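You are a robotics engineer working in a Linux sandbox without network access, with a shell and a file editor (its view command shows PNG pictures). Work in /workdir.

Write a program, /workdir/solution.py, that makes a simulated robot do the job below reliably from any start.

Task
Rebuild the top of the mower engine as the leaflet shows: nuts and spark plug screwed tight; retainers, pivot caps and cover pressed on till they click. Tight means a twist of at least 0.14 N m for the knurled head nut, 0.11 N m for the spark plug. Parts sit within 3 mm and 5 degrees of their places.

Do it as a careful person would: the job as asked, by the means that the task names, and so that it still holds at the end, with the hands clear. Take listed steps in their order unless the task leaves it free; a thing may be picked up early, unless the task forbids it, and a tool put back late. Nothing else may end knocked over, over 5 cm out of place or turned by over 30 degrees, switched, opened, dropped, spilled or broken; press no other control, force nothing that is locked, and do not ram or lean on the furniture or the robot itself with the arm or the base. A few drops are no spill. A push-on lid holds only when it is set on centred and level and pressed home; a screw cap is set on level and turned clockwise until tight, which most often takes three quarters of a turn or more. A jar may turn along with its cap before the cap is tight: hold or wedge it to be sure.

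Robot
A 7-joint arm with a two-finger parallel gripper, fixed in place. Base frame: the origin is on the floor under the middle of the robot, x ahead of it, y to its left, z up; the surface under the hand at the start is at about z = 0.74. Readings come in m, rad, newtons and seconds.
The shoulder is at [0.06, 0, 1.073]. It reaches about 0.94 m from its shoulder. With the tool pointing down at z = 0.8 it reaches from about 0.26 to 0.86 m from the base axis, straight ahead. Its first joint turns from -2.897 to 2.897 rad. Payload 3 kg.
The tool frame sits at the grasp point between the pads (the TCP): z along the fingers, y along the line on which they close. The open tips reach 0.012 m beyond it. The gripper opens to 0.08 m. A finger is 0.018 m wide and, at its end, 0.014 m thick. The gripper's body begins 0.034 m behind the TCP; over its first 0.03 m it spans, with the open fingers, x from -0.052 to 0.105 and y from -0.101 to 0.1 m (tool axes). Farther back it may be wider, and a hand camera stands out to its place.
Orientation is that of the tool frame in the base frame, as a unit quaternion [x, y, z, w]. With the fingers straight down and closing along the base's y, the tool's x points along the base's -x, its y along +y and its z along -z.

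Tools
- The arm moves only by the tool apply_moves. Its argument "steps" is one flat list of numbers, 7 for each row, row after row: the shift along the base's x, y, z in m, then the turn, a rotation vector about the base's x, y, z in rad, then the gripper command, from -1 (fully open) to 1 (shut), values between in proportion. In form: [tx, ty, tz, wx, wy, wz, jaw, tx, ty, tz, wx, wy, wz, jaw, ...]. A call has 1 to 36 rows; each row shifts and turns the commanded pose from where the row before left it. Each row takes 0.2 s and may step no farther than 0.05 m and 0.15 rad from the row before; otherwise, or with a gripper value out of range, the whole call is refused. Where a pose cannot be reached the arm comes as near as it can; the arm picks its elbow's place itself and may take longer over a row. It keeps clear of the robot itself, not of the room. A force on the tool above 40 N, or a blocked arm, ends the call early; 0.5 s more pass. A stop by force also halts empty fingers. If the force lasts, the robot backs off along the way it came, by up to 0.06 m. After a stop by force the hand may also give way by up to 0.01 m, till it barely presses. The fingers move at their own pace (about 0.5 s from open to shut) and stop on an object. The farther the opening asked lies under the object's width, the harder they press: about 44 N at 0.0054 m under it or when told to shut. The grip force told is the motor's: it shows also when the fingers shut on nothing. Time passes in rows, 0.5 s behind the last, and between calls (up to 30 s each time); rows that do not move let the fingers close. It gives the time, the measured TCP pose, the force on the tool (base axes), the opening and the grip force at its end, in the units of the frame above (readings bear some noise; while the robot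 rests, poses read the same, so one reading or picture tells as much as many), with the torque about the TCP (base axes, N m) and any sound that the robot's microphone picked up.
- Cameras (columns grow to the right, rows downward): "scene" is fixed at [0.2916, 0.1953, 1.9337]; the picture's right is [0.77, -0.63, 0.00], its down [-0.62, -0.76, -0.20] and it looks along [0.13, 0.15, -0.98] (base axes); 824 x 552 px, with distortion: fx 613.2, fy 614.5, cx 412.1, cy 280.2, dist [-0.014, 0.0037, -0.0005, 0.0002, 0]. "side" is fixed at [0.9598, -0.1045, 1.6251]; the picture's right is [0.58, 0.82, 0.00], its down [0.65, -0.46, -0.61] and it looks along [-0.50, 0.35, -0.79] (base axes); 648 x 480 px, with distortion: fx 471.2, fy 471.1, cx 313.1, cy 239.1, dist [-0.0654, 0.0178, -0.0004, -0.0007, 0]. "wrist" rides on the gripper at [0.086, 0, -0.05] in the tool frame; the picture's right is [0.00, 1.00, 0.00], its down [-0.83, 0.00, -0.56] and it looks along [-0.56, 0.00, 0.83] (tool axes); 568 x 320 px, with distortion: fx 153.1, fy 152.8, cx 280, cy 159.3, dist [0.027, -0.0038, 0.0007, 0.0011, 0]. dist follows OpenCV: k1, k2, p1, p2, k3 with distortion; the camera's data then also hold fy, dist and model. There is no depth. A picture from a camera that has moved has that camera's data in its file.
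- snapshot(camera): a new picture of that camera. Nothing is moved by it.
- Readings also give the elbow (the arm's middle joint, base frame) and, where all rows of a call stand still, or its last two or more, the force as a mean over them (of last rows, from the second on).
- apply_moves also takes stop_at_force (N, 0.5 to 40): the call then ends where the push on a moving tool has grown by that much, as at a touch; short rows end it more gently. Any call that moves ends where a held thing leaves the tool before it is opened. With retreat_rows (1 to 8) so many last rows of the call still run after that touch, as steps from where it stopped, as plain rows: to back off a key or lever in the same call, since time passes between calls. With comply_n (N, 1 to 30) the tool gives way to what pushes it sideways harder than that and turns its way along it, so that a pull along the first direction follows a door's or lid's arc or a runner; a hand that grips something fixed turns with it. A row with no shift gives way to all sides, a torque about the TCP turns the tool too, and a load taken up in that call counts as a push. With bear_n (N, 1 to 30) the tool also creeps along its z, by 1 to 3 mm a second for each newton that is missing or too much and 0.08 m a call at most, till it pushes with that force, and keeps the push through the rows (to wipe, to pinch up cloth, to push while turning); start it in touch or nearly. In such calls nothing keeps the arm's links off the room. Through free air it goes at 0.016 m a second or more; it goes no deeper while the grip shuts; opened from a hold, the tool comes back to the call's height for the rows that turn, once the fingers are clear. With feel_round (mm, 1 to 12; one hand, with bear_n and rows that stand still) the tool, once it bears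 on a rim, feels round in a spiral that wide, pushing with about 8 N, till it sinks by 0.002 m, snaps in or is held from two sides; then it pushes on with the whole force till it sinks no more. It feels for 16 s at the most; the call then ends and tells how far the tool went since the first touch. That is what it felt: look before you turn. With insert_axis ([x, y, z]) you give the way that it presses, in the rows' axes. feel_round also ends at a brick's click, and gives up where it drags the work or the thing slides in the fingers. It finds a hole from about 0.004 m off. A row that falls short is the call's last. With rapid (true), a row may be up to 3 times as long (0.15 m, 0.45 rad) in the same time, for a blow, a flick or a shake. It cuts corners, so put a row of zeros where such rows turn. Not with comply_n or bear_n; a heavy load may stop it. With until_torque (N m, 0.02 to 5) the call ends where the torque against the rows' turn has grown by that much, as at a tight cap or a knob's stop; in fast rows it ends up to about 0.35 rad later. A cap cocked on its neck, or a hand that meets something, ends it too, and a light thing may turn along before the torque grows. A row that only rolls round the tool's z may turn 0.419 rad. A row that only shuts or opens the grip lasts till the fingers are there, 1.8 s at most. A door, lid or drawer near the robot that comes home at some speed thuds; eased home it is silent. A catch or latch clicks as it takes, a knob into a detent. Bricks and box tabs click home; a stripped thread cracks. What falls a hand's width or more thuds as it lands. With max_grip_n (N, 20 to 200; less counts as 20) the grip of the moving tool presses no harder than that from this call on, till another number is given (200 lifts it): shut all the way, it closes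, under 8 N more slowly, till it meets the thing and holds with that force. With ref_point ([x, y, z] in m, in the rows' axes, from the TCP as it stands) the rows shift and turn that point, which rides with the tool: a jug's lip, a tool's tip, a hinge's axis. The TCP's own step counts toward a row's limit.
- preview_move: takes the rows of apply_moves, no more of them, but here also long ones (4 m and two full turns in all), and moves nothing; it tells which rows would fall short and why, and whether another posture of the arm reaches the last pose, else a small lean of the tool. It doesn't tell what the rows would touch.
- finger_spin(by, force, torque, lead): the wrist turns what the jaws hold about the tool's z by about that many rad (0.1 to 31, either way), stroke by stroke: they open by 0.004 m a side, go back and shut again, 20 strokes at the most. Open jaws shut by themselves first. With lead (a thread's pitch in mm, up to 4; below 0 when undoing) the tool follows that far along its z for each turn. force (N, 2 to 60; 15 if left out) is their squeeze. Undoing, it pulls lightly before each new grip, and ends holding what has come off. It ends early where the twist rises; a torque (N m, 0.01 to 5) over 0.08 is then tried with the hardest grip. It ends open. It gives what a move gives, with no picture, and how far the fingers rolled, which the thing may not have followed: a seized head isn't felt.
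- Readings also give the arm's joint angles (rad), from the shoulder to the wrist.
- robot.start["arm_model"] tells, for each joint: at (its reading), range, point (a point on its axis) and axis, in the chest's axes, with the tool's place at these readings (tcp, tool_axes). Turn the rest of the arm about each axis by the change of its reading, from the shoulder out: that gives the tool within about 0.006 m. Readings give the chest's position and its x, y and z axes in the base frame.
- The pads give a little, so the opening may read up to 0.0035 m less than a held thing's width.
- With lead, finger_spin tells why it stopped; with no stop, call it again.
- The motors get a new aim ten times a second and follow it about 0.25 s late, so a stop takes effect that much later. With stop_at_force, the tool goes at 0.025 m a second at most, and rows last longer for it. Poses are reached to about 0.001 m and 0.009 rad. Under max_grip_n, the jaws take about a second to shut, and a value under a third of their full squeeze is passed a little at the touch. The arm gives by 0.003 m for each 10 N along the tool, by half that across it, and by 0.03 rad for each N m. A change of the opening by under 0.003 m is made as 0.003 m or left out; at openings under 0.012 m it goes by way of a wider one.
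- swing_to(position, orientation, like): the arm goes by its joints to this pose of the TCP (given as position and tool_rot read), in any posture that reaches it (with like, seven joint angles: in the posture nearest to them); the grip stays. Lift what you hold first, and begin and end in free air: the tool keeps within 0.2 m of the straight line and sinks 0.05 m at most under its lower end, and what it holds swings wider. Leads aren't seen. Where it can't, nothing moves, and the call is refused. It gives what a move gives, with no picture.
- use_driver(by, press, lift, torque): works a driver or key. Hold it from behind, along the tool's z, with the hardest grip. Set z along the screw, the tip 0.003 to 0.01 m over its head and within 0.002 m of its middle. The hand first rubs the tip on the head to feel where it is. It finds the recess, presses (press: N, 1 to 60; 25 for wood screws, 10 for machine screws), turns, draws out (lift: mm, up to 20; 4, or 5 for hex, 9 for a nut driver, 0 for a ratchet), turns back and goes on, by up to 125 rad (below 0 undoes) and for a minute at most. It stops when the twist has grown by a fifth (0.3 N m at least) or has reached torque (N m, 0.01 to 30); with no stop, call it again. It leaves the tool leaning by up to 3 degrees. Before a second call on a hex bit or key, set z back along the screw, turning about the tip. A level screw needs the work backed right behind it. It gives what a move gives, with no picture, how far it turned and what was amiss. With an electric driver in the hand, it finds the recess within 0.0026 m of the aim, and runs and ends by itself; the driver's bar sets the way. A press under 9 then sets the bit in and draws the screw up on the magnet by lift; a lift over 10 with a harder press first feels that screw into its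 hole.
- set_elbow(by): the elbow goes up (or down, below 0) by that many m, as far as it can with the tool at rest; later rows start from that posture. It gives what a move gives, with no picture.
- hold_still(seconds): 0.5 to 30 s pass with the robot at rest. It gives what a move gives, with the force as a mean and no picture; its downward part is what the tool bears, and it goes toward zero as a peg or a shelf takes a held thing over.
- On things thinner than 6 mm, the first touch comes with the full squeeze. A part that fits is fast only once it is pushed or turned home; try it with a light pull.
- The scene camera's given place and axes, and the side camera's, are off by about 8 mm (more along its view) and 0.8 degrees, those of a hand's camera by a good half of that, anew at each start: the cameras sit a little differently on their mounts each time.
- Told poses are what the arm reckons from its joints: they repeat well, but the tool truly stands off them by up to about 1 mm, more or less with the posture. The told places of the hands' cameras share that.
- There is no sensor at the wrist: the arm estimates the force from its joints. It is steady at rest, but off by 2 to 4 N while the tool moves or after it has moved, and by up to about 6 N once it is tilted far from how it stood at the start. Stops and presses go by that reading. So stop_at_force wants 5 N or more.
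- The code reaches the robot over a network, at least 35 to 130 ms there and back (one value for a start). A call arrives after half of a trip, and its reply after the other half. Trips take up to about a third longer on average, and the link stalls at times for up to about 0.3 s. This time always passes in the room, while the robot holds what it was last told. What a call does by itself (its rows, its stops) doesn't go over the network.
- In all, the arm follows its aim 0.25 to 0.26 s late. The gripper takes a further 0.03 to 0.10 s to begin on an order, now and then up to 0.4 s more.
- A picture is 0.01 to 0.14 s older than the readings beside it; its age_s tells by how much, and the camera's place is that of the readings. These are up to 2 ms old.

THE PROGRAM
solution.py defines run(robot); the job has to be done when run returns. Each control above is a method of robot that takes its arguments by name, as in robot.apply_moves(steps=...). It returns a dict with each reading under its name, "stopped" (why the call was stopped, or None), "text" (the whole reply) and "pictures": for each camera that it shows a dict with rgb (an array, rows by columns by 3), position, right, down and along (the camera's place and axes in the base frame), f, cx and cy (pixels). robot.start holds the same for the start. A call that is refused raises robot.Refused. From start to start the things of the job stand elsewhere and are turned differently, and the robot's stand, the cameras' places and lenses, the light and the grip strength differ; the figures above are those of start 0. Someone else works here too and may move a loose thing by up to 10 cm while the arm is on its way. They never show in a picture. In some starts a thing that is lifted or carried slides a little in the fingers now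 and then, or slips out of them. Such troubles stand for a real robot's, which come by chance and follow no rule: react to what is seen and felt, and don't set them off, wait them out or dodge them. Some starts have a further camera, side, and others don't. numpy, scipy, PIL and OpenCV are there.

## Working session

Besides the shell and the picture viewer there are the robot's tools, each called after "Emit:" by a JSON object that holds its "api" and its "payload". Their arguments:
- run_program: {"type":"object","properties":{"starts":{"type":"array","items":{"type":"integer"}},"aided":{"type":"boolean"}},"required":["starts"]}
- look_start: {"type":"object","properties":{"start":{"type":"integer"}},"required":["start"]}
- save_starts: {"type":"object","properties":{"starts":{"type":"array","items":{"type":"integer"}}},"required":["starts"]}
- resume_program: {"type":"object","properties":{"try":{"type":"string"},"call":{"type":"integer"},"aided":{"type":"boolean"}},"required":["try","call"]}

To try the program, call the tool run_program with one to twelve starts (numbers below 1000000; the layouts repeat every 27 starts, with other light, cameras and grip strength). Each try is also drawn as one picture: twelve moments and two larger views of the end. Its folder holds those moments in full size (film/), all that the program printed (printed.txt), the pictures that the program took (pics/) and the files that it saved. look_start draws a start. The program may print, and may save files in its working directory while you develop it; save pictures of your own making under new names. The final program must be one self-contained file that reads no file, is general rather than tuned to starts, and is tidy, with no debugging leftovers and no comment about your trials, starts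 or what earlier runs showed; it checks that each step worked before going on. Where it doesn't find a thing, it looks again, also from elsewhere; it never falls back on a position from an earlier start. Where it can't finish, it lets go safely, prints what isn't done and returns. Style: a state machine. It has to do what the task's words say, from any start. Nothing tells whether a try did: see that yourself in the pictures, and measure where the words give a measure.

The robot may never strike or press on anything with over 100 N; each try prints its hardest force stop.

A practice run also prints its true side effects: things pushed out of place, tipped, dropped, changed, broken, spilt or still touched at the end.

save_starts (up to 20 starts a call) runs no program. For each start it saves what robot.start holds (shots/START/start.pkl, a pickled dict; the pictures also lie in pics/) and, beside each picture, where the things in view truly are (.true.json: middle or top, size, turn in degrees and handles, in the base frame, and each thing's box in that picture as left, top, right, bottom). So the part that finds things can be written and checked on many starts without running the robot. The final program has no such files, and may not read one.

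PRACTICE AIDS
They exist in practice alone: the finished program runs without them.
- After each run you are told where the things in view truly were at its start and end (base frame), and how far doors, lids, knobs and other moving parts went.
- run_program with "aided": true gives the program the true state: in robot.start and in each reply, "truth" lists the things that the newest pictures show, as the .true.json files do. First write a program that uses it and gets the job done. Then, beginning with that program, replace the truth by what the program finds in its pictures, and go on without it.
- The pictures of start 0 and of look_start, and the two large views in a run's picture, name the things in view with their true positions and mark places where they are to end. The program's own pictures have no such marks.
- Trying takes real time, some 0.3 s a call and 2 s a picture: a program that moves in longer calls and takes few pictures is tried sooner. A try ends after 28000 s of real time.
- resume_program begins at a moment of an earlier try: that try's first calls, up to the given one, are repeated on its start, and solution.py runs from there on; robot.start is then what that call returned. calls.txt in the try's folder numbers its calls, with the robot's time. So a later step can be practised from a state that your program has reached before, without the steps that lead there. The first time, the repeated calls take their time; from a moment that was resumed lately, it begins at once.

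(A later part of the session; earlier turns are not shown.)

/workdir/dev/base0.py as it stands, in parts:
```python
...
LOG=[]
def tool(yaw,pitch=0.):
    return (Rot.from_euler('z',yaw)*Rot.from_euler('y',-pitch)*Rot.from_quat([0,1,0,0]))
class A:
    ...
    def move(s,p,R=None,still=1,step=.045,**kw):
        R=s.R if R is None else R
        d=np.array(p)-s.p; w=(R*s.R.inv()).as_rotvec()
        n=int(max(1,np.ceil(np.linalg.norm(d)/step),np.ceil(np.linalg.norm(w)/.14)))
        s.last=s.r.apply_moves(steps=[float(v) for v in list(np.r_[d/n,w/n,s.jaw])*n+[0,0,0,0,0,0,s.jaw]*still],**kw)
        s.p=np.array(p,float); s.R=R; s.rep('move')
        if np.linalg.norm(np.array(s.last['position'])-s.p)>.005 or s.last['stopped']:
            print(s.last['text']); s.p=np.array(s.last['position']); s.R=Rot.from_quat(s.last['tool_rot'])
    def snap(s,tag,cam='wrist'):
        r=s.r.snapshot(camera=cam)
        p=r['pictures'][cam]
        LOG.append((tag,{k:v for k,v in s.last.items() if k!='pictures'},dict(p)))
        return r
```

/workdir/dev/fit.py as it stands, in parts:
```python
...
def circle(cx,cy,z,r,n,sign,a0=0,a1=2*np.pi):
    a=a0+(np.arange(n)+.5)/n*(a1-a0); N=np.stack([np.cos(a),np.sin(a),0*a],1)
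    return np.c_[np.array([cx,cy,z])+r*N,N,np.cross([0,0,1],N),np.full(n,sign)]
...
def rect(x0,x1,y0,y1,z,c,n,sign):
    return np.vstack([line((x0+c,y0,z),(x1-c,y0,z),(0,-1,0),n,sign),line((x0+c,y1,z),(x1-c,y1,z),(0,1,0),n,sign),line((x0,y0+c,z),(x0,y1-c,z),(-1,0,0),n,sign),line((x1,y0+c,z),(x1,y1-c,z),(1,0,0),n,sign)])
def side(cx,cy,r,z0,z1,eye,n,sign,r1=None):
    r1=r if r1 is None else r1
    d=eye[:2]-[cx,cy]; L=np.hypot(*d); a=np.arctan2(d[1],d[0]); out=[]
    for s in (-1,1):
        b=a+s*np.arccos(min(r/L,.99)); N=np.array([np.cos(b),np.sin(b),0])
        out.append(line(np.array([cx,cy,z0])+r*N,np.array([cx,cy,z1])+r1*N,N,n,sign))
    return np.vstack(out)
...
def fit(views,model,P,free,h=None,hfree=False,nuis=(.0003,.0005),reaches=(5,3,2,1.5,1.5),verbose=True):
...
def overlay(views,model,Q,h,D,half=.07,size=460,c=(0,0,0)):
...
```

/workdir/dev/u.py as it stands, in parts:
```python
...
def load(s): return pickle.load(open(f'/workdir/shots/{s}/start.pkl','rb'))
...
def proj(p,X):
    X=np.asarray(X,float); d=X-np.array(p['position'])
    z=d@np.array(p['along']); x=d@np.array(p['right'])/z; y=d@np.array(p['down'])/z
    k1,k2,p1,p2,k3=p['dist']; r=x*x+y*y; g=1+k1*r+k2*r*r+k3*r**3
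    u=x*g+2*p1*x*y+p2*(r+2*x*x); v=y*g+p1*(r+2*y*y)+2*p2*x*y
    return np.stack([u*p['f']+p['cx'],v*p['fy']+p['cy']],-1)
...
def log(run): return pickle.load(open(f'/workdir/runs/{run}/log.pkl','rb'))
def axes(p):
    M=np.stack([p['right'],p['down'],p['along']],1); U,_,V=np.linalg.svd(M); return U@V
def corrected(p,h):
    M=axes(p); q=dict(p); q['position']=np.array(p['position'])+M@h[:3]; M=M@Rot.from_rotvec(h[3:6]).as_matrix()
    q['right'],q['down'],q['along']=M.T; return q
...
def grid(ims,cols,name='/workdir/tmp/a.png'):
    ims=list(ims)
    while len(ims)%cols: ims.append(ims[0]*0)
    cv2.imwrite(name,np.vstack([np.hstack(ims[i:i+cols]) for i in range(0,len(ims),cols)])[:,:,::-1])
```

View /workdir/tmp/a.png

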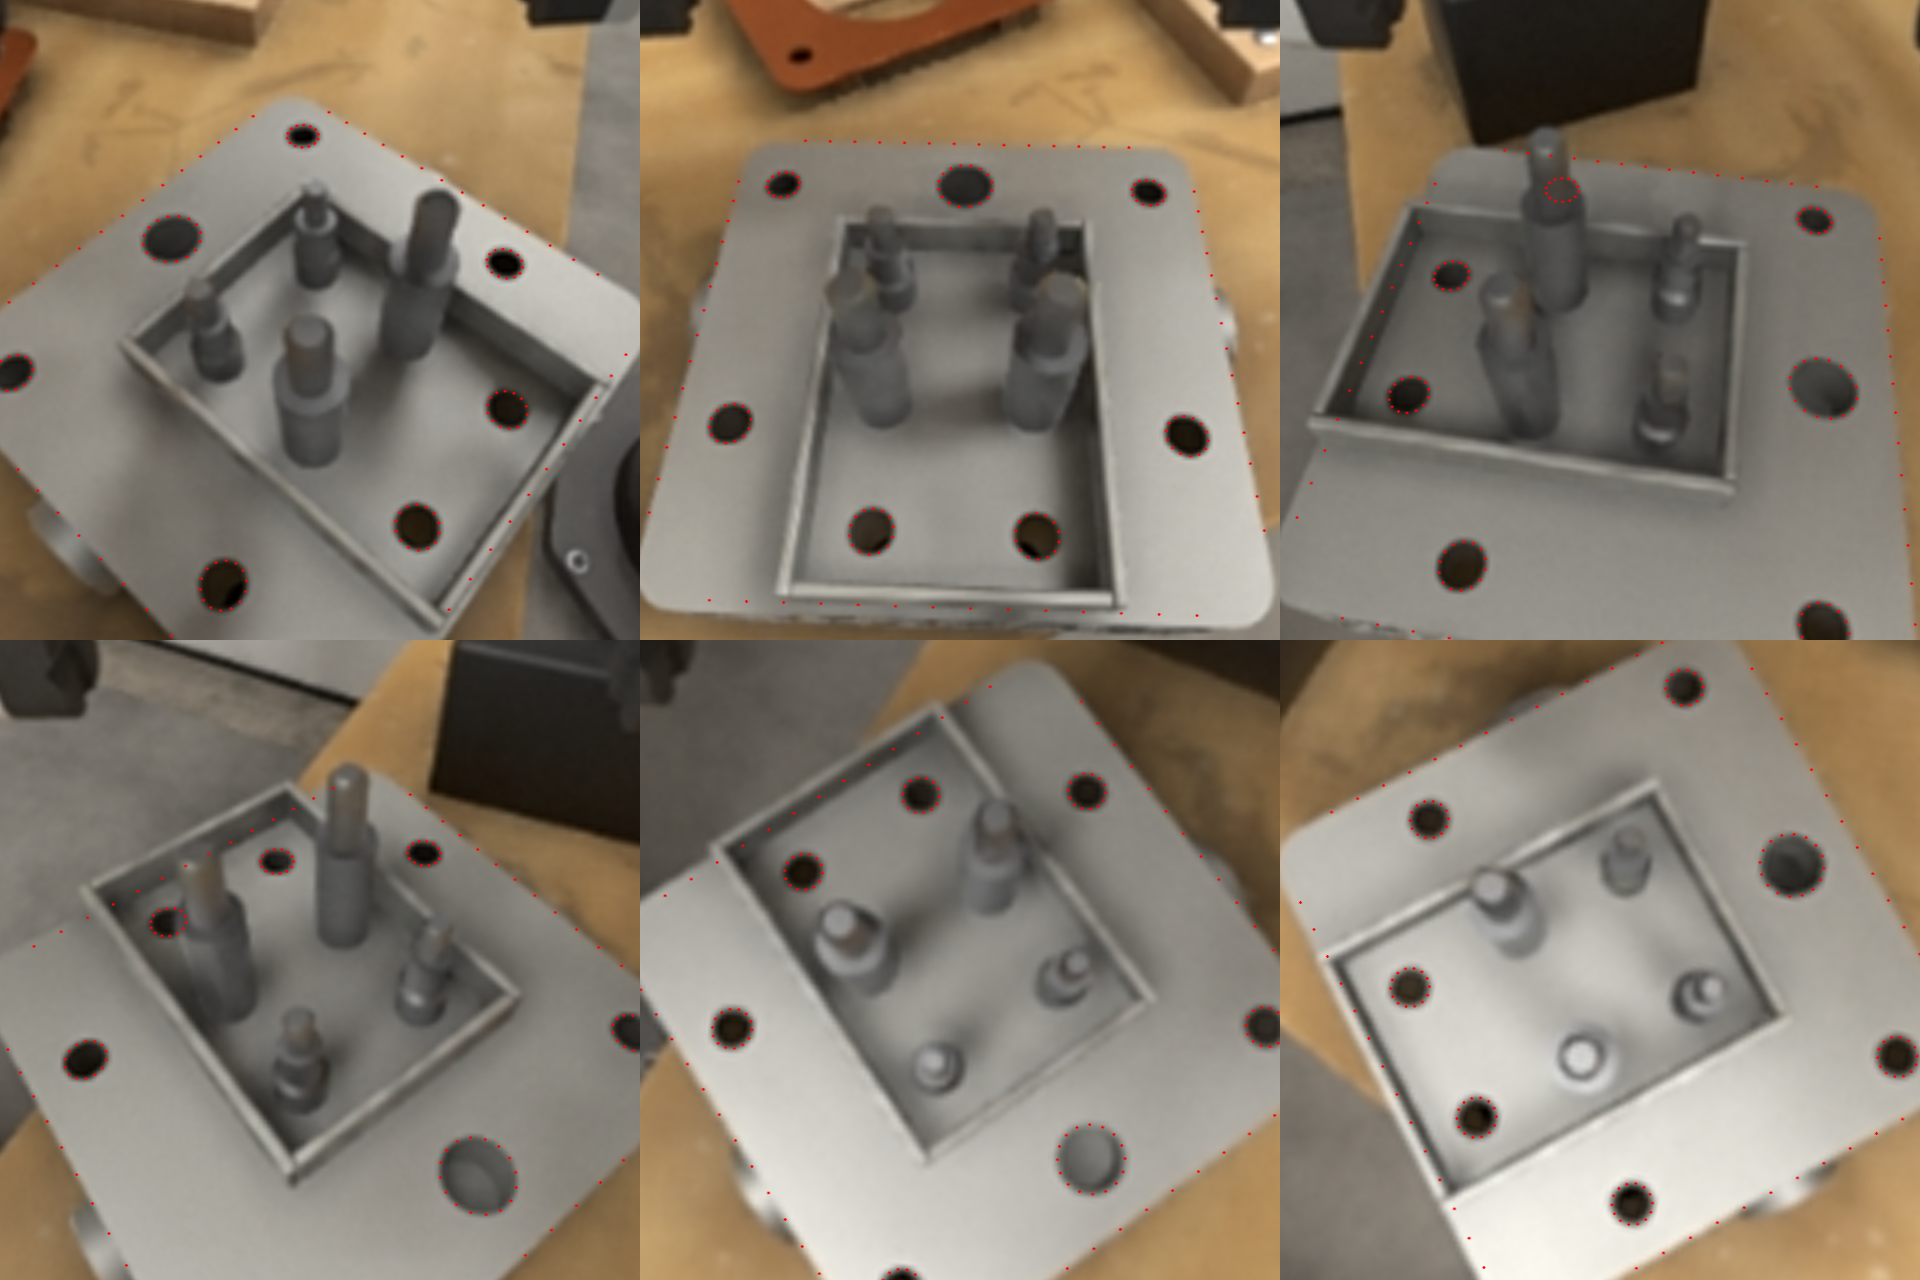

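```bash
cd /workdir; cat > tmp/m.py <<'E'
import sys; sys.path.insert(0,'dev')
from fit import *
np.set_printoptions(suppress=True,linewidth=150)
L=log('006_start3'); Q,h,D=pickle.load(open('tmp/head.pkl','rb'))
H=[corrected(p,h+d) for p,d in zip([p for t,r,p in L if t=='head'],D)]
def m(Q,eye):
    o=[rect(-Q['wx'],Q['wx'],Q['w0'],Q['w1'],Q['wz'],.003,14,0)]
    for s in(-1,1):
        o+=[side(s*Q['ax'],Q['ay'],Q['ar'],.002,Q['az'],eye,8,0),side(s*Q['ax'],Q['ay'],Q['br'],Q['az']+.003,Q['bz']-.002,eye,8,0),circle(s*Q['ax'],Q['ay'],Q['az'],Q['ar'],16,0),circle(s*Q['ax'],Q['ay'],Q['bz'],Q['tr'],16,0)]
        o+=[side(s*Q['vx'],Q['vy'],Q['vr'],.002,Q['vz'],eye,6,0),side(s*Q['vx'],Q['vy'],Q['ur'],Q['vz']+.003,Q['uz']-.002,eye,6,0),circle(s*Q['vx'],Q['vy'],Q['vz'],Q['vr'],16,0),circle(s*Q['vx'],Q['vy'],Q['uz'],Q['qr'],12,0)]
    return np.vstack(o)
N=dict(wx=.029,w0=-.019,w1=.066,wz=.008,ax=.016,ay=.024,ar=.0065,az=.028,br=.004,bz=.046,tr=.003,vx=.016,vy=-.006,vr=.0045,vz=.014,ur=.0028,uz=.026,qr=.002)
Q.update(N)
Q,_,D=fit(H,m,Q,list(N),nuis=(1e-6,1e-6),reaches=(3,2,1.5,1.5))
k=[0,1,3,4,8,9]
grid(overlay([H[i] for i in k],m,Q,np.zeros(6),D[k],c=(0,.02,.02),size=600,half=.052),3)
E
python3 tmp/m.py
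```

```text
{'wx': ((27.64), (0.03)), 'w0': ((-18.46), (0.07)), 'w1': ((64.74), (0.03)), 'wz': ((10.16), (0.06)), 'ax': ((15.93), (0.04)), 'ay': ((24.19), (0.03)), 'ar': ((6.0), (0.04)), 'az': ((29.08), (0.16)), 'br': ((4.47), (0.08)), 'bz': ((46.69), (0.11)), 'tr': ((3.5), (0.05)), 'vx': ((16.47), (0.04)), 'vy': ((-6.24), (0.05)), 'vr': ((4.85), (0.05)), 'vz': ((13.18), (0.13)), 'ur': ((2.38), (0.06)), 'uz': ((25.38), (0.16)), 'qr': ((2.02), (0.07))}
h [-0.  0.  0. -0. -0.  0.] [0. 0. 0. 0. 0. 0.]
med res [0.63, 0.44, 0.53, 0.68, 0.53, 0.59, 0.67, 0.61, 0.77, 0.42, 0.53]
```

View /workdir/tmp/a.png

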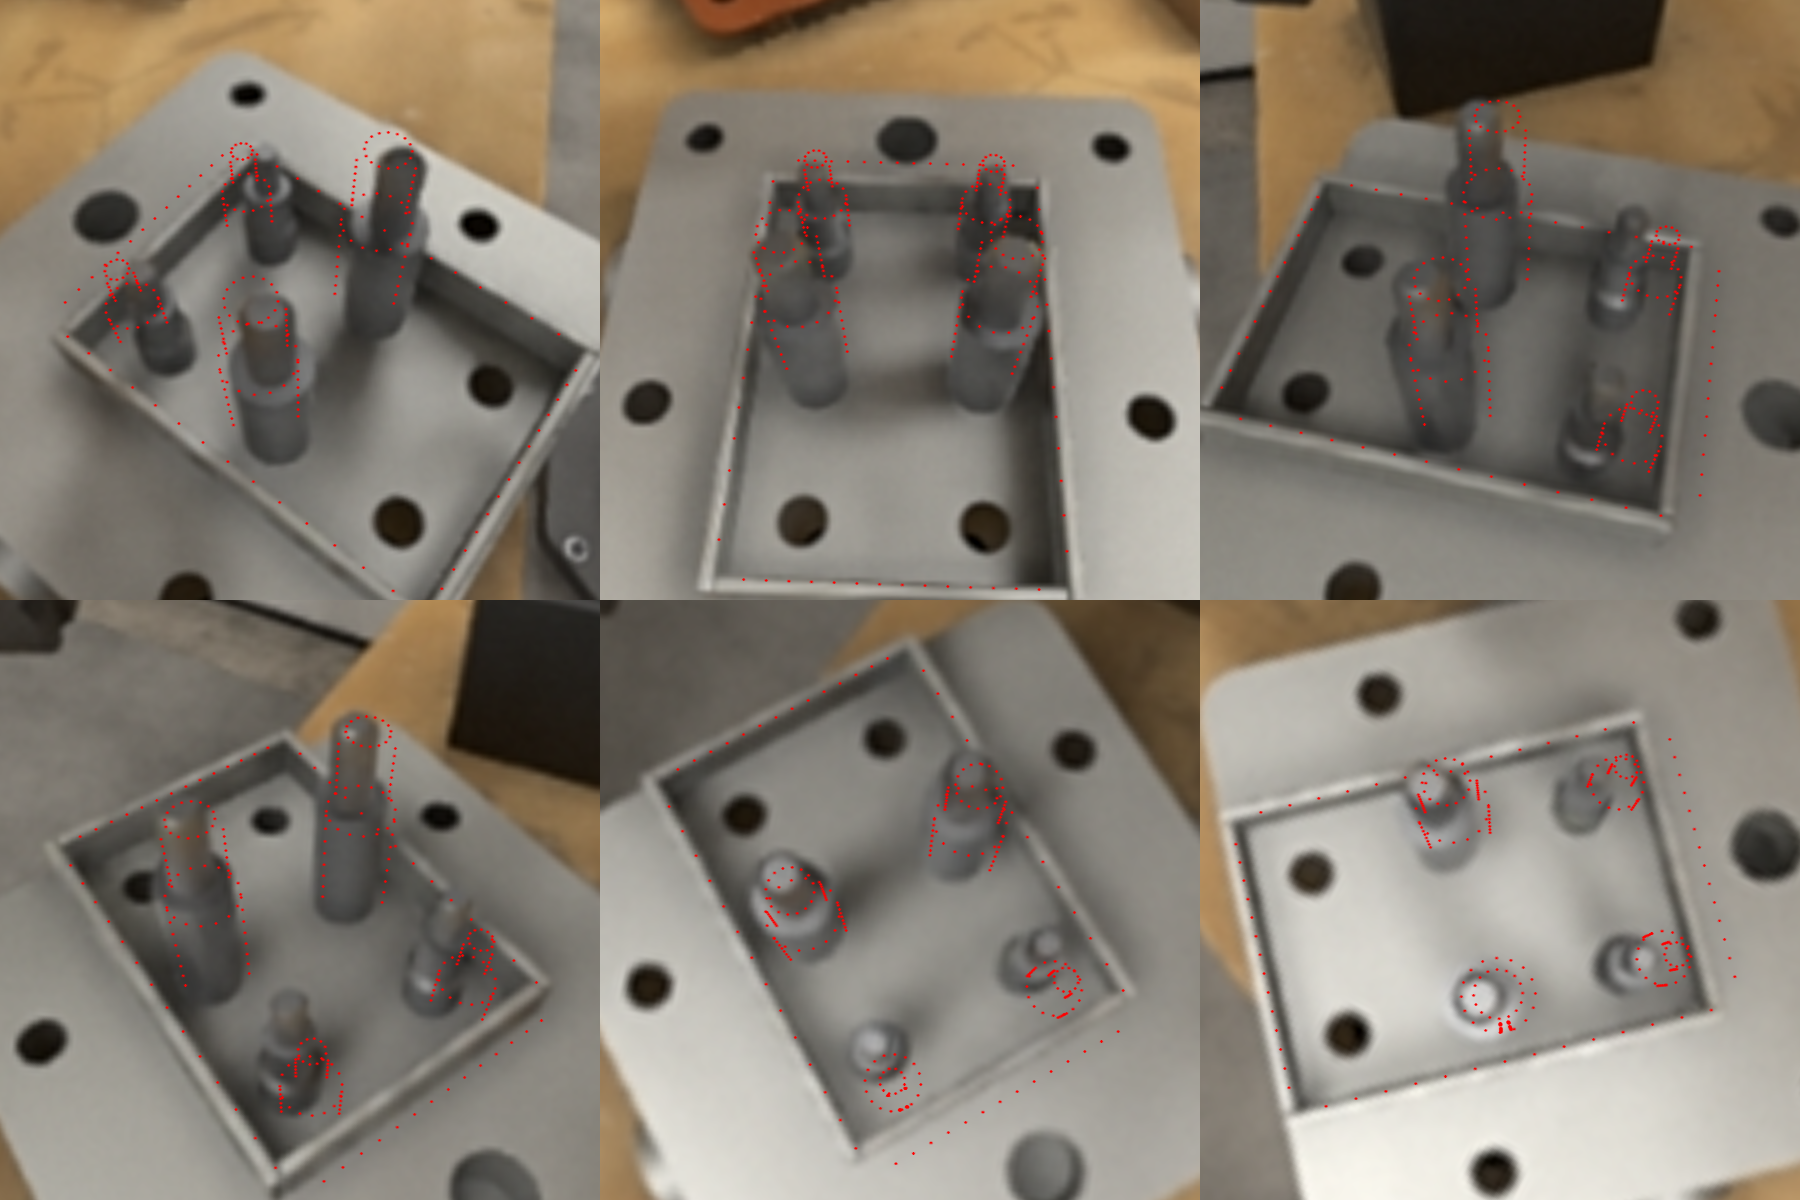

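```bash
cd /workdir; sed -i 's/^N=dict.*/N=dict(wx=.0295,w0=-.0135,w1=.0675,wz=.009,ax=.016,ay=.027,ar=.0062,az=.029,br=.0038,bz=.046,tr=.003,vx=.016,vy=0,vr=.0045,vz=.014,ur=.0028,uz=.026,qr=.002)/; s/reaches=(3,2,1.5,1.5)/reaches=(1.5,1.2,1.,1)/; s/^k=.*/k=[0,3,9]/' tmp/m.py; cat >> tmp/m.py <<'E'
ims=overlay([H[i] for i in k],m,Q,np.zeros(6),D[k],c=(0,.02,.02),size=600,half=.052)
G=[p for t,r,p in L if t=='gasket']
yaw=np.radians(-38); c=np.array([.325,.631])-.01*np.array([-np.sin(yaw),np.cos(yaw)])
def gk(Q,eye):
    return np.vstack([circle(s*Q['sx'],t*Q['sy'],0,Q['sr'],14,0) for s in(-1,1) for t in(-1,1)]+[circle(s*Q['hx'],Q['hy'],0,Q['hr'],14,0) for s in(-1,1)]+[circle(0,0,0,Q['R'],40,0),rect(Q['x0'],Q['x1'],Q['y0'],Q['y1'],0,.012,14,0)])
P=dict(x=c[0],y=c[1],z=.7555,yaw=yaw,sx=.048,sy=.033,sr=.005,hx=.016,hy=.054,hr=.0045,R=.034,x0=-.06,x1=.06,y0=-.049,y1=.069)
Q,_,D=fit(G,gk,P,list(P),h=h,nuis=(.0003,.001))
ims+=overlay(G[:1],gk,Q,h,D,c=(0,.01,0),size=600,half=.08)
Cv=[p for t,r,p in L if t=='cover']
ims+=overlay(Cv[1:4:2],None,dict(x=.10,y=.665,z=.78,yaw=0),h,np.zeros((5,6)),size=600,half=.07)
grid(ims,3)
E
python3 tmp/m.py
```

```text
{'wx': ((29.33), (0.05)), 'w0': ((-13.9), (0.06)), 'w1': ((67.4), (0.07)), 'wz': ((8.25), (0.09)), 'ax': ((16.0), (0.02)), 'ay': ((26.99), (0.02)), 'ar': ((6.38), (0.02)), 'az': ((30.37), (0.08)), 'br': ((3.71), (0.03)), 'bz': ((46.64), (0.06)), 'tr': ((2.55), (0.03)), 'vx': ((15.93), (0.04)), 'vy': ((-0.14), (0.05)), 'vr': ((4.55), (0.06)), 'vz': ((13.93), (0.2)), 'ur': ((2.77), (0.05)), 'uz': ((27.12), (0.22)), 'qr': ((1.61), (0.06))}
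h [-0. -0.  0.  0. -0.  0.] [0. 0. 0. 0. 0. 0.]
med res [0.24, 0.34, 0.31, 0.36, 0.38, 0.36, 0.25, 0.46, 0.4, 0.41, 0.37]
{'x': ((316.95), (0.25)), 'y': ((623.34), (0.22)), 'z': ((754.81), (0.5)), 'yaw': (-37.61), 'sx': ((48.12), (0.15)), 'sy': ((33.0), (0.11)), 'sr': ((4.37), (0.04)), 'hx': ((16.06), (0.09)), 'hy': ((53.95), (0.17)), 'hr': ((4.15), (0.05)), 'R': ((32.74), (0.11)), 'x0': ((-60.28), (0.21)), 'x1': ((60.1), (0.19)), 'y0': ((-49.1), (0.16)), 'y1': ((69.13), (0.21))}
h [ 0.91 -2.84  1.18  4.2  -9.6   0.72] [0. 0. 0. 0. 0. 0.]
med res [0.15, 0.13, 0.1]
```

View /workdir/tmp/a.png

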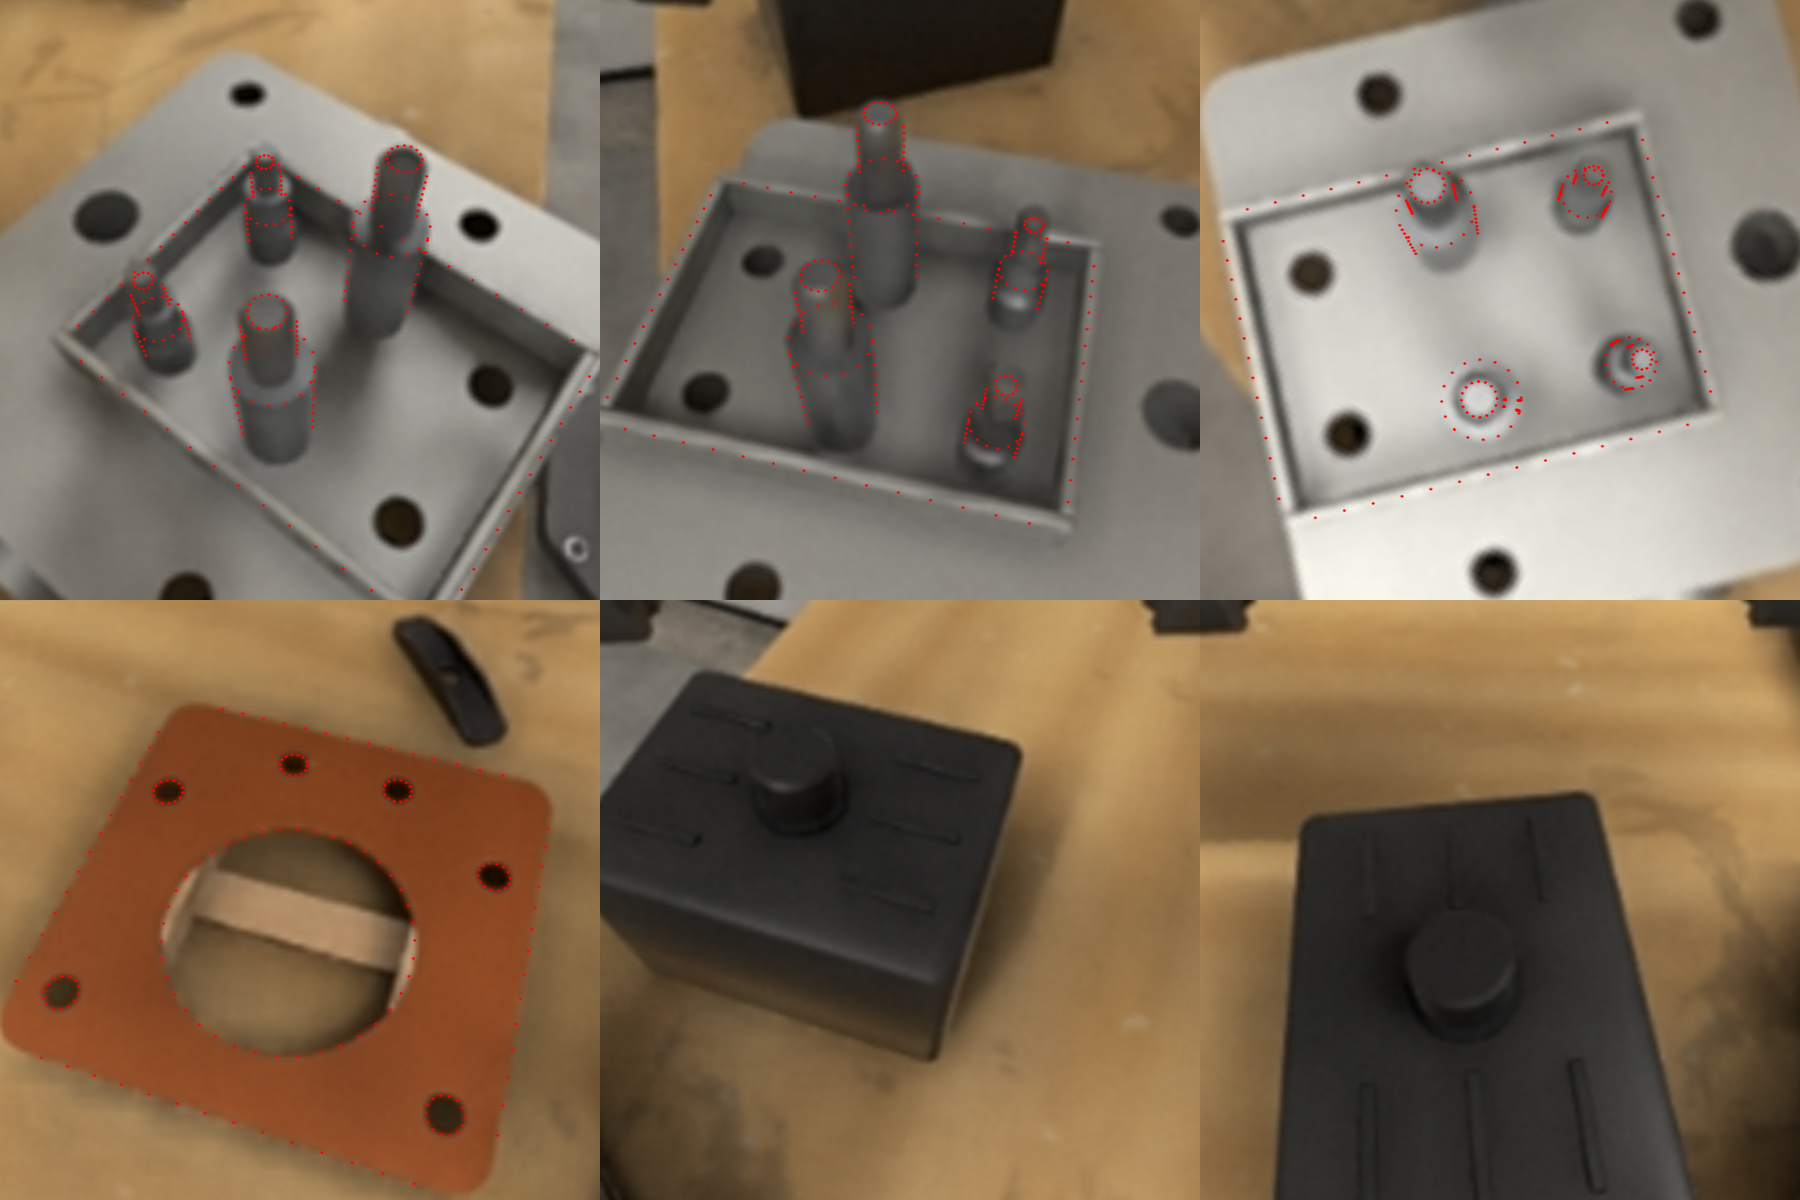

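```bash
cd /workdir; cat > tmp/m.py <<'E'
import sys; sys.path.insert(0,'dev')
from fit import *
np.set_printoptions(suppress=True,linewidth=150)
L=log('006_start3'); Q,h,D=pickle.load(open('tmp/head.pkl','rb'))
def side_view(p,c,half=.02,size=380):
    # picture re-projected on the vertical plane through c that faces the camera, with 5 mm ticks
    p=corrected(p,h); c=np.array(c); d=c-p['position']; d[2]=0; d/=np.linalg.norm(d); ax=np.cross(d,[0,0,1.])
    a=(np.arange(size)-(size-1)/2)*2*half/size; u,w=np.meshgrid(a,-a)
    uv=proj(p,c+u[...,None]*ax+w[...,None]*np.array([0,0,1.])).astype(np.float32)
    return cv2.remap(p['rgb'],uv[...,0],uv[...,1],cv2.INTER_CUBIC)
def z(i,c,half=.018): return overlay([L[i][2]],None,dict(x=c[0],y=c[1],z=c[2],yaw=0),h,np.zeros((1,6)),size=380,half=half)[0]
ims=[z(40,(.703,-.018,.749)),z(36,(.539,.266,.749)),z(33,(.553,.21,.749)),z(34,(.6,.103,.75)),z(43,(.673,.481,.75)),
z(34,(.589,.148,.748)),z(33,(.589,.148,.748)),z(43,(.755,.442,.744)),z(36,(.45,.205,.75),.04),z(37,(.45,.205,.75),.04)]
L2=log('005_start10')
def z2(i,c,half=.04): return overlay([L2[i][2]],None,dict(x=c[0],y=c[1],z=c[2],yaw=0),h*0,np.zeros((1,6)),size=380,half=half)[0]
r=[z2(23,(.286,.123,.745)),z2(24,(.286,.123,.745)),z2(21,(.286,.123,.745)),z2(21,(.512,.128,.745)),z2(24,(.512,.128,.745))]
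ims+=[(255*(i/255.)**.5).astype(np.uint8) for i in r]
grid(ims,5)
E
python3 tmp/m.py
```

```text
(no output)
```

View /workdir/tmp/a.png

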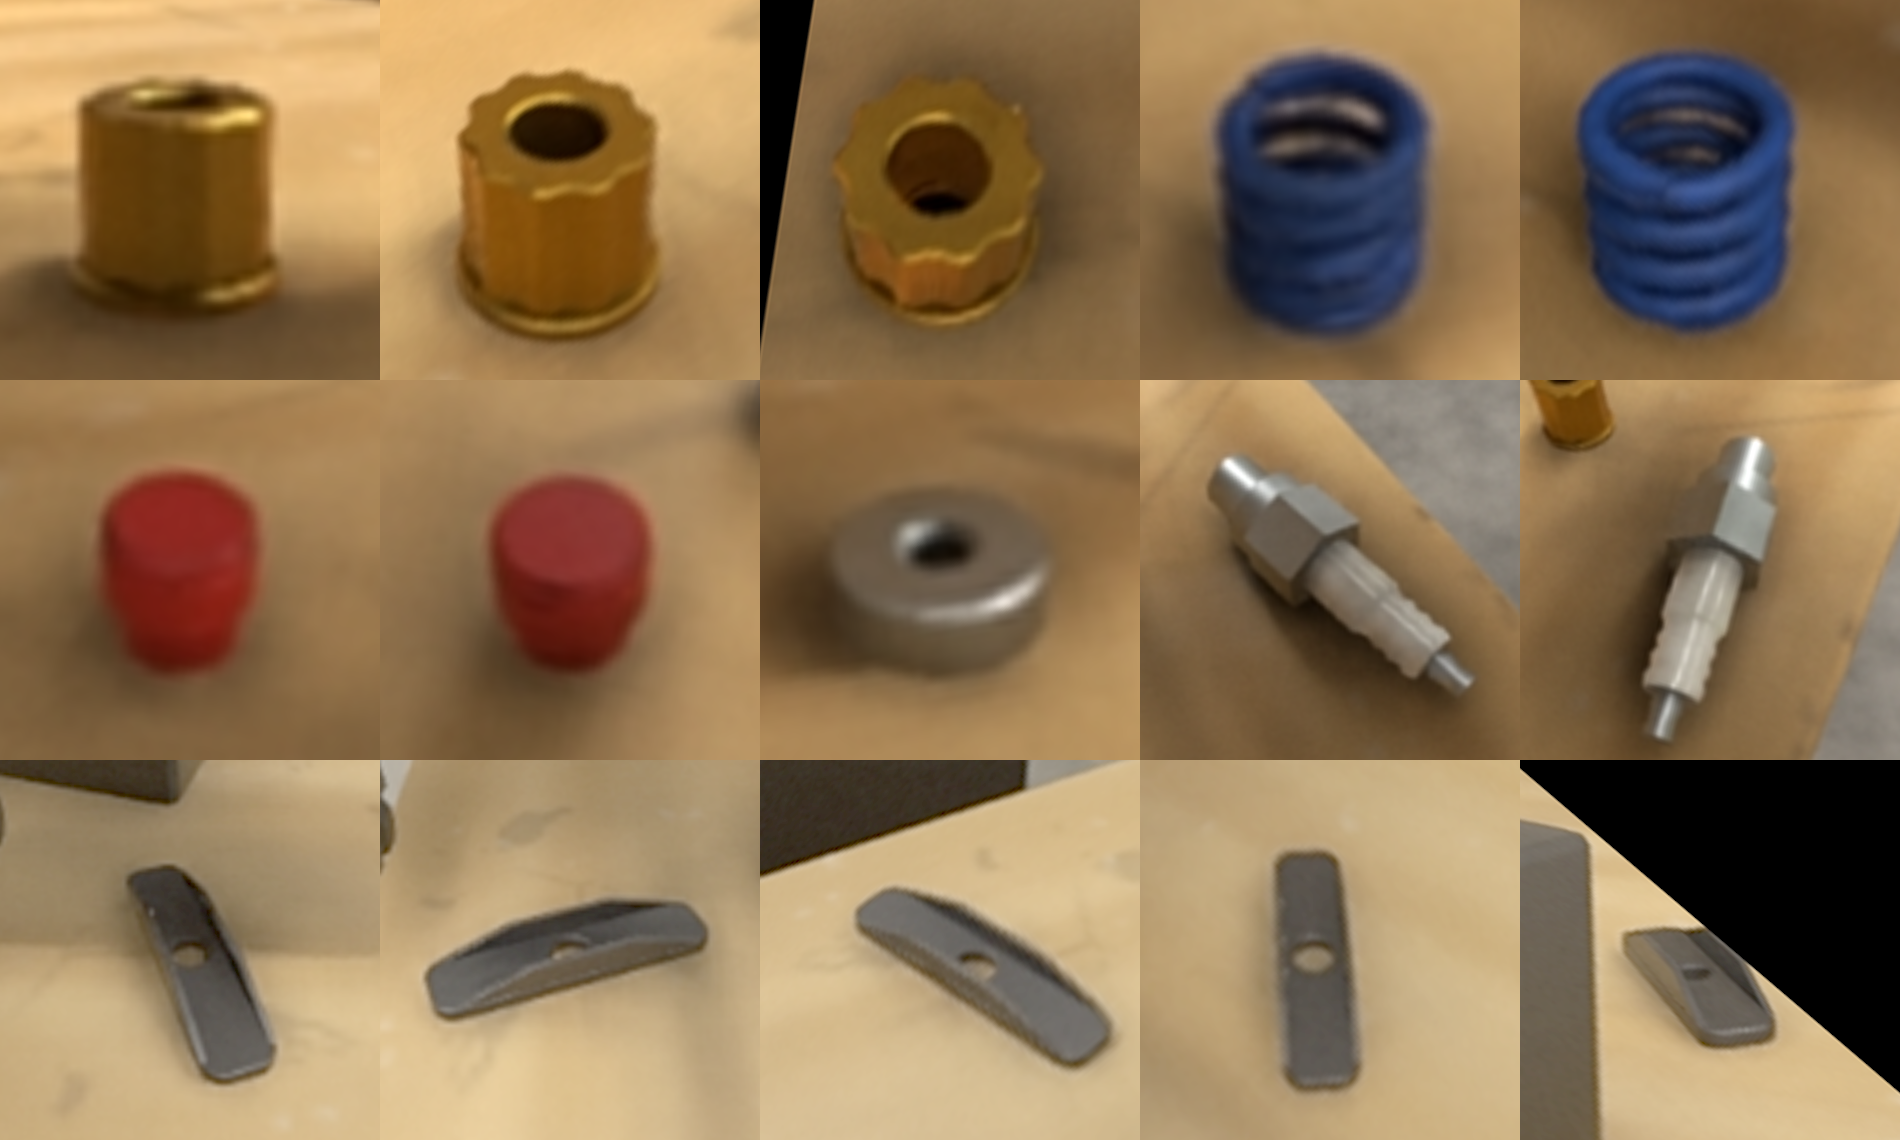

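```bash
cd /workdir; cat > tmp/m.py <<'E'
import sys; sys.path.insert(0,'dev')
from fit import *
# views of the hand, most side-on ones
C=[]
for s in range(40):
    d=load(s); t=np.array(d['position'])
    for c in('scene','side'):
        p=d['pictures'][c]; v=t+[0,0,.06]-p['position']; dist=np.linalg.norm(v); v/=dist
        uv=proj(p,t+[0,0,.06]); H,W=p['rgb'].shape[:2]
        if 60<uv[0]<W-60 and 60<uv[1]<H-60: C.append((abs(v[2]),s,c,v.round(2),round(dist/p['f']*1000,2)))
C.sort(key=lambda a:a[0])
ims=[]
for _,s,c,v,r in C[:8]:
    print(s,c,v,r); d=load(s); t=np.array(d['position'])
    ims+=overlay([d['pictures'][c]],None,dict(x=t[0],y=t[1],z=t[2]+.08,yaw=0),np.zeros(6),np.zeros((1,6)),size=450,half=.15)
grid(ims,4)
E
python3 tmp/m.py
```

```text
5 side [ 0.55  0.77 -0.33] 1.69
24 side [ 0.86 -0.37 -0.35] 2.03
11 side [-0.27  0.9  -0.35] 1.88
35 side [ 0.04 -0.93 -0.36] 2.05
28 scene [ 0.78  0.51 -0.37] 1.19
31 side [ 0.87 -0.33 -0.37] 1.96
29 side [ 0.25 -0.89 -0.38] 2.25
25 side [ 0.47 -0.79 -0.39] 1.58
```

View /workdir/tmp/a.png

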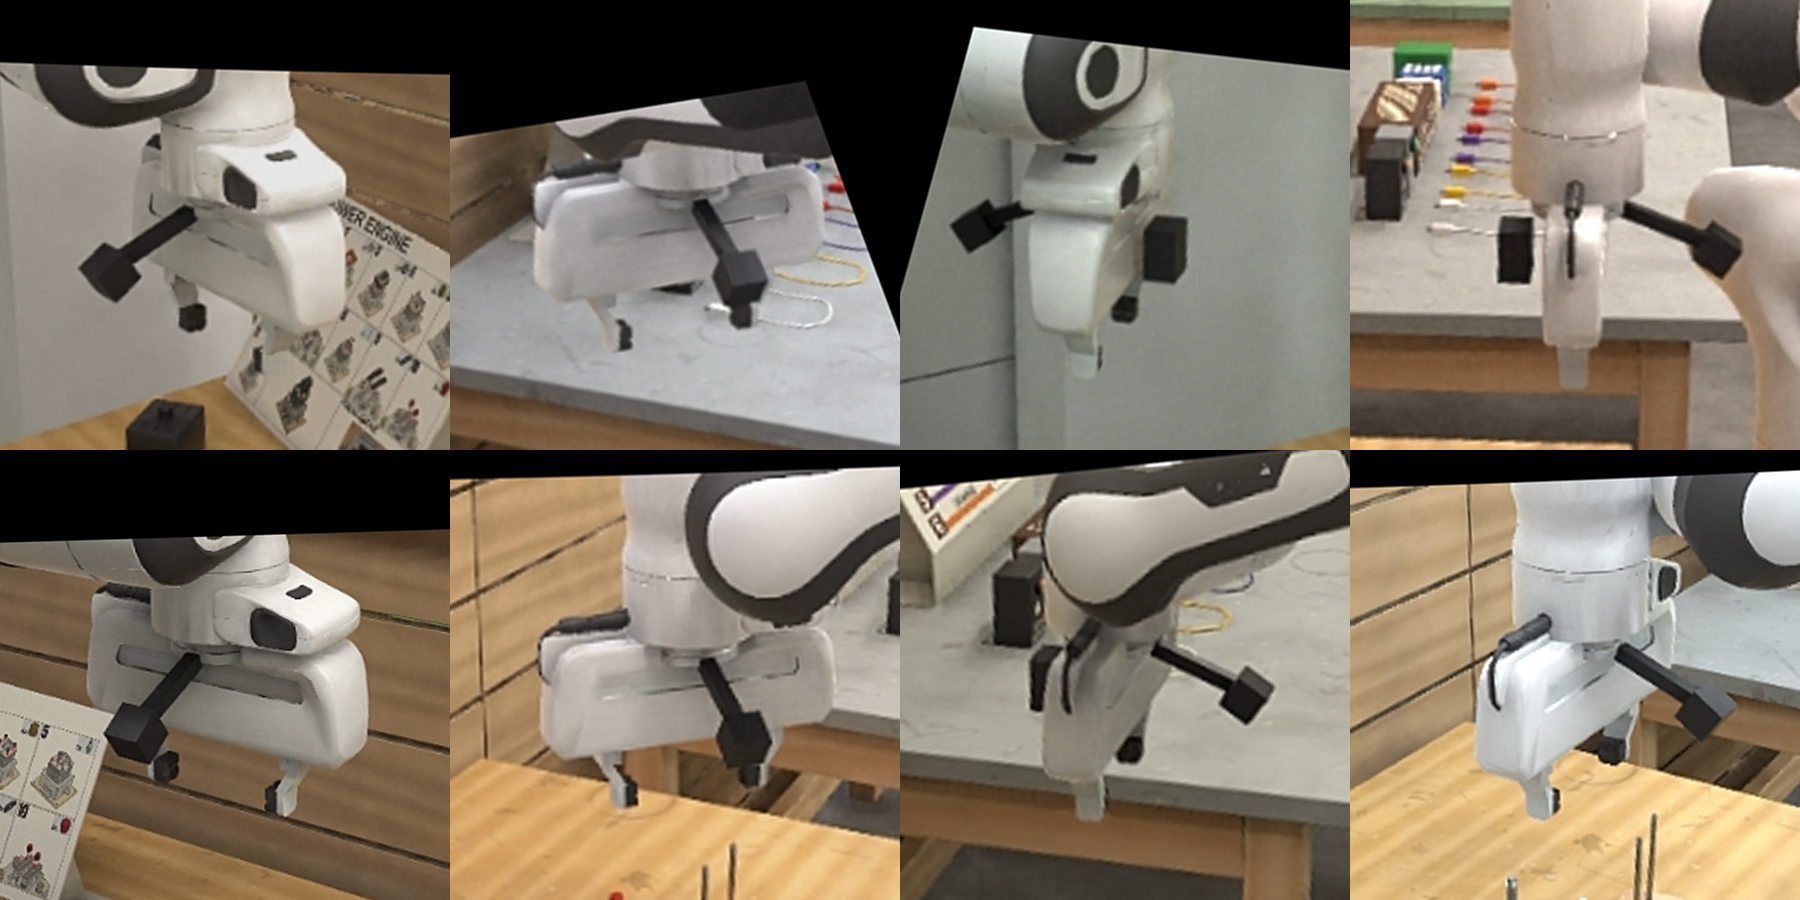

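```bash
cd /workdir; cat dev/base0.py > solution.py; cat >> solution.py <<'E'
def run(robot):
    a=A(robot); rng=np.random.default_rng(0)
    a.move([.3,.45,1.12],tool(.7))
    a.move([.46,.46,1.03],tool(.8))
    def step(d,n=1,still=0,w=(0,0,0)):
        d=np.round(d,4); w=np.array(w)
        a.last=robot.apply_moves(steps=[float(v) for v in list(np.r_[d,w,-1])*n+[0,0,0,0,0,0,-1]*still])
        a.p=a.p+d*n; a.R=Rot.from_rotvec(w*n)*a.R
        a.last['aim']=a.p.copy(); a.last['aimR']=a.R.as_quat()
    for i in range(12):
        step(np.r_[rng.uniform(-.001,.001,2),-.003]); a.snap('a')
        if i%3==0:
            a.last=dict(robot.hold_still(seconds=.5),aim=a.p.copy(),aimR=a.R.as_quat()); a.snap('h')
    for i in range(12):
        d=rng.uniform(-.01,.01,3) if i%2==0 else -d
        step(d*[1,1,.3],4,1); a.snap('b')
    for i in range(10):
        step(np.r_[rng.uniform(-.001,.001,2),.012],1,0); step([0,0,-.003],4,2); a.snap('c')
    pickle.dump(LOG,open('log.pkl','wb'))
E
cat > tmp/m.py <<'E'
import sys; sys.path.insert(0,'dev')
from fit import *
np.set_printoptions(suppress=True,linewidth=170)
L=log(sorted(glob.glob('runs/*start3'))[-1][5:]); Q,h,D=pickle.load(open('tmp/block.pkl','rb'))
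def block(Q,eye):
    return np.vstack([circle(0,0,0,Q['R'],60,1),circle(0,0,0,Q['r'],30,1),circle(-Q['hx'],Q['hy'],0,Q['hr'],14,1),circle(Q['hx'],Q['hy'],0,Q['hr'],14,1),rect(Q['x0'],Q['x1'],Q['y0'],Q['y1'],0,.012,14,0)])
a=np.arcsin(.5623); MO=np.array([[0,-np.cos(a),-np.sin(a)],[1,0,0],[0,-np.sin(a),np.cos(a)]])
print('tag | reading-aim | camTCP-aim | true-camTCP | rot cam-aim')
for t,r,p in L:
    q,_,_=fit([p],block,Q,['x','y','z','yaw'],h=h,nuis=(1e-7,1e-7),reaches=(2,1.5),verbose=False)
    R=axes(p)@MO.T; tcp=p['position']-R@[.086,0,-.05]
    print(t,((r['position']-r['aim'])*1000).round(1),((tcp-r['aim'])*1000).round(1),(np.array([Q[k]-q[k] for k in 'xyz'])*1000).round(2),((Rot.from_matrix(R)*Rot.from_quat(r['aimR']).inv()).as_rotvec()*1000).round(1),r['ft_force'])
E
```

```text
(no output)
```

Emit:
{"api": "run_program", "payload": {"starts": [3], "aided": true}}

```text
start 3: the program ran to its end; ended at 64 s after 88 calls; force stops 0; side effects: none; picture: runs/007_start3/film.png
truly, at the start (base frame, m): copper head gasket middle [0.325, 0.631, 0.755], turned -38.0 degrees; cylinder head middle [0.169, 0.53, 0.78], turned 110.0 degrees; push rod middle [0.677, 0.316, 0.808], turned -46.0 degrees; valve spring middle [0.6, 0.103, 0.75], turned 57.0 degrees; rocker arm middle [0.244, 0.834, 0.745], turned 172.0 degrees; push rod middle [0.712, 0.277, 0.808], turned -46.0 degrees; valve spring middle [0.673, 0.481, 0.75], turned -108.0 degrees; rocker arm middle [0.407, 0.706, 0.745], turned 1.0 degrees; knurled head nut middle [0.539, 0.266, 0.749], turned -26.0 degrees; knurled head nut middle [0.514, 0.223, 0.749], turned 132.0 degrees; knurled head nut middle [0.703, -0.018, 0.749], turned 86.0 degrees; knurled head nut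 middle [0.553, 0.21, 0.749], turned 41.0 degrees; spark plug middle [0.45, 0.205, 0.75], turned -124.0 degrees; spring retainer middle [0.557, 0.576, 0.744], turned 118.0 degrees; spring retainer middle [0.755, 0.442, 0.744], turned 97.0 degrees; red pivot cap middle [0.589, 0.148, 0.748], turned 51.0 degrees
truly, at the end (base frame, m): copper head gasket middle [0.325, 0.631, 0.755], turned -38.0 degrees; cylinder head middle [0.169, 0.53, 0.78], turned 110.0 degrees; push rod middle [0.677, 0.316, 0.808], turned -46.0 degrees; valve spring middle [0.6, 0.103, 0.75], turned 57.0 degrees; rocker arm middle [0.244, 0.834, 0.745], turned 172.0 degrees; push rod middle [0.712, 0.277, 0.808], turned -46.0 degrees; valve spring middle [0.673, 0.481, 0.75], turned -108.0 degrees; rocker arm middle [0.407, 0.706, 0.745], turned 1.0 degrees; knurled head nut middle [0.539, 0.266, 0.749], turned -26.0 degrees; knurled head nut middle [0.514, 0.223, 0.749], turned 132.0 degrees; knurled head nut middle [0.703, -0.018, 0.749], turned 86.0 degrees; knurled head nut middle [0.553, 0.21, 0.749], turned 41.0 degrees; spark plug middle [0.45, 0.205, 0.75], turned -124.0 degrees; spring retainer middle [0.557, 0.576, 0.744], turned 118.0 degrees; spring retainer middle [0.755, 0.442, 0.744], turned 97.0 degrees; red pivot cap middle [0.589, 0.148, 0.748], turned 51.0 degrees
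move [0.3007, 0.4492, 1.1198] [ 0.7 -0.8 -0.2] [ 1. -2.  0.] None [0.7, 1.2, 0.5] 0.08 2.0 [1.025, -0.148, 0.051, 2.112, 0.007, 1.176, 0.374]
move [0.4607, 0.4598, 1.0298] [ 0.7 -0.2 -0.2] [2. 1. 1.] None [-0.6, 1.4, 0.3] 0.08 3.7 [0.887, 0.222, -0.035, 1.888, 0.01, 1.031, 0.047]
```

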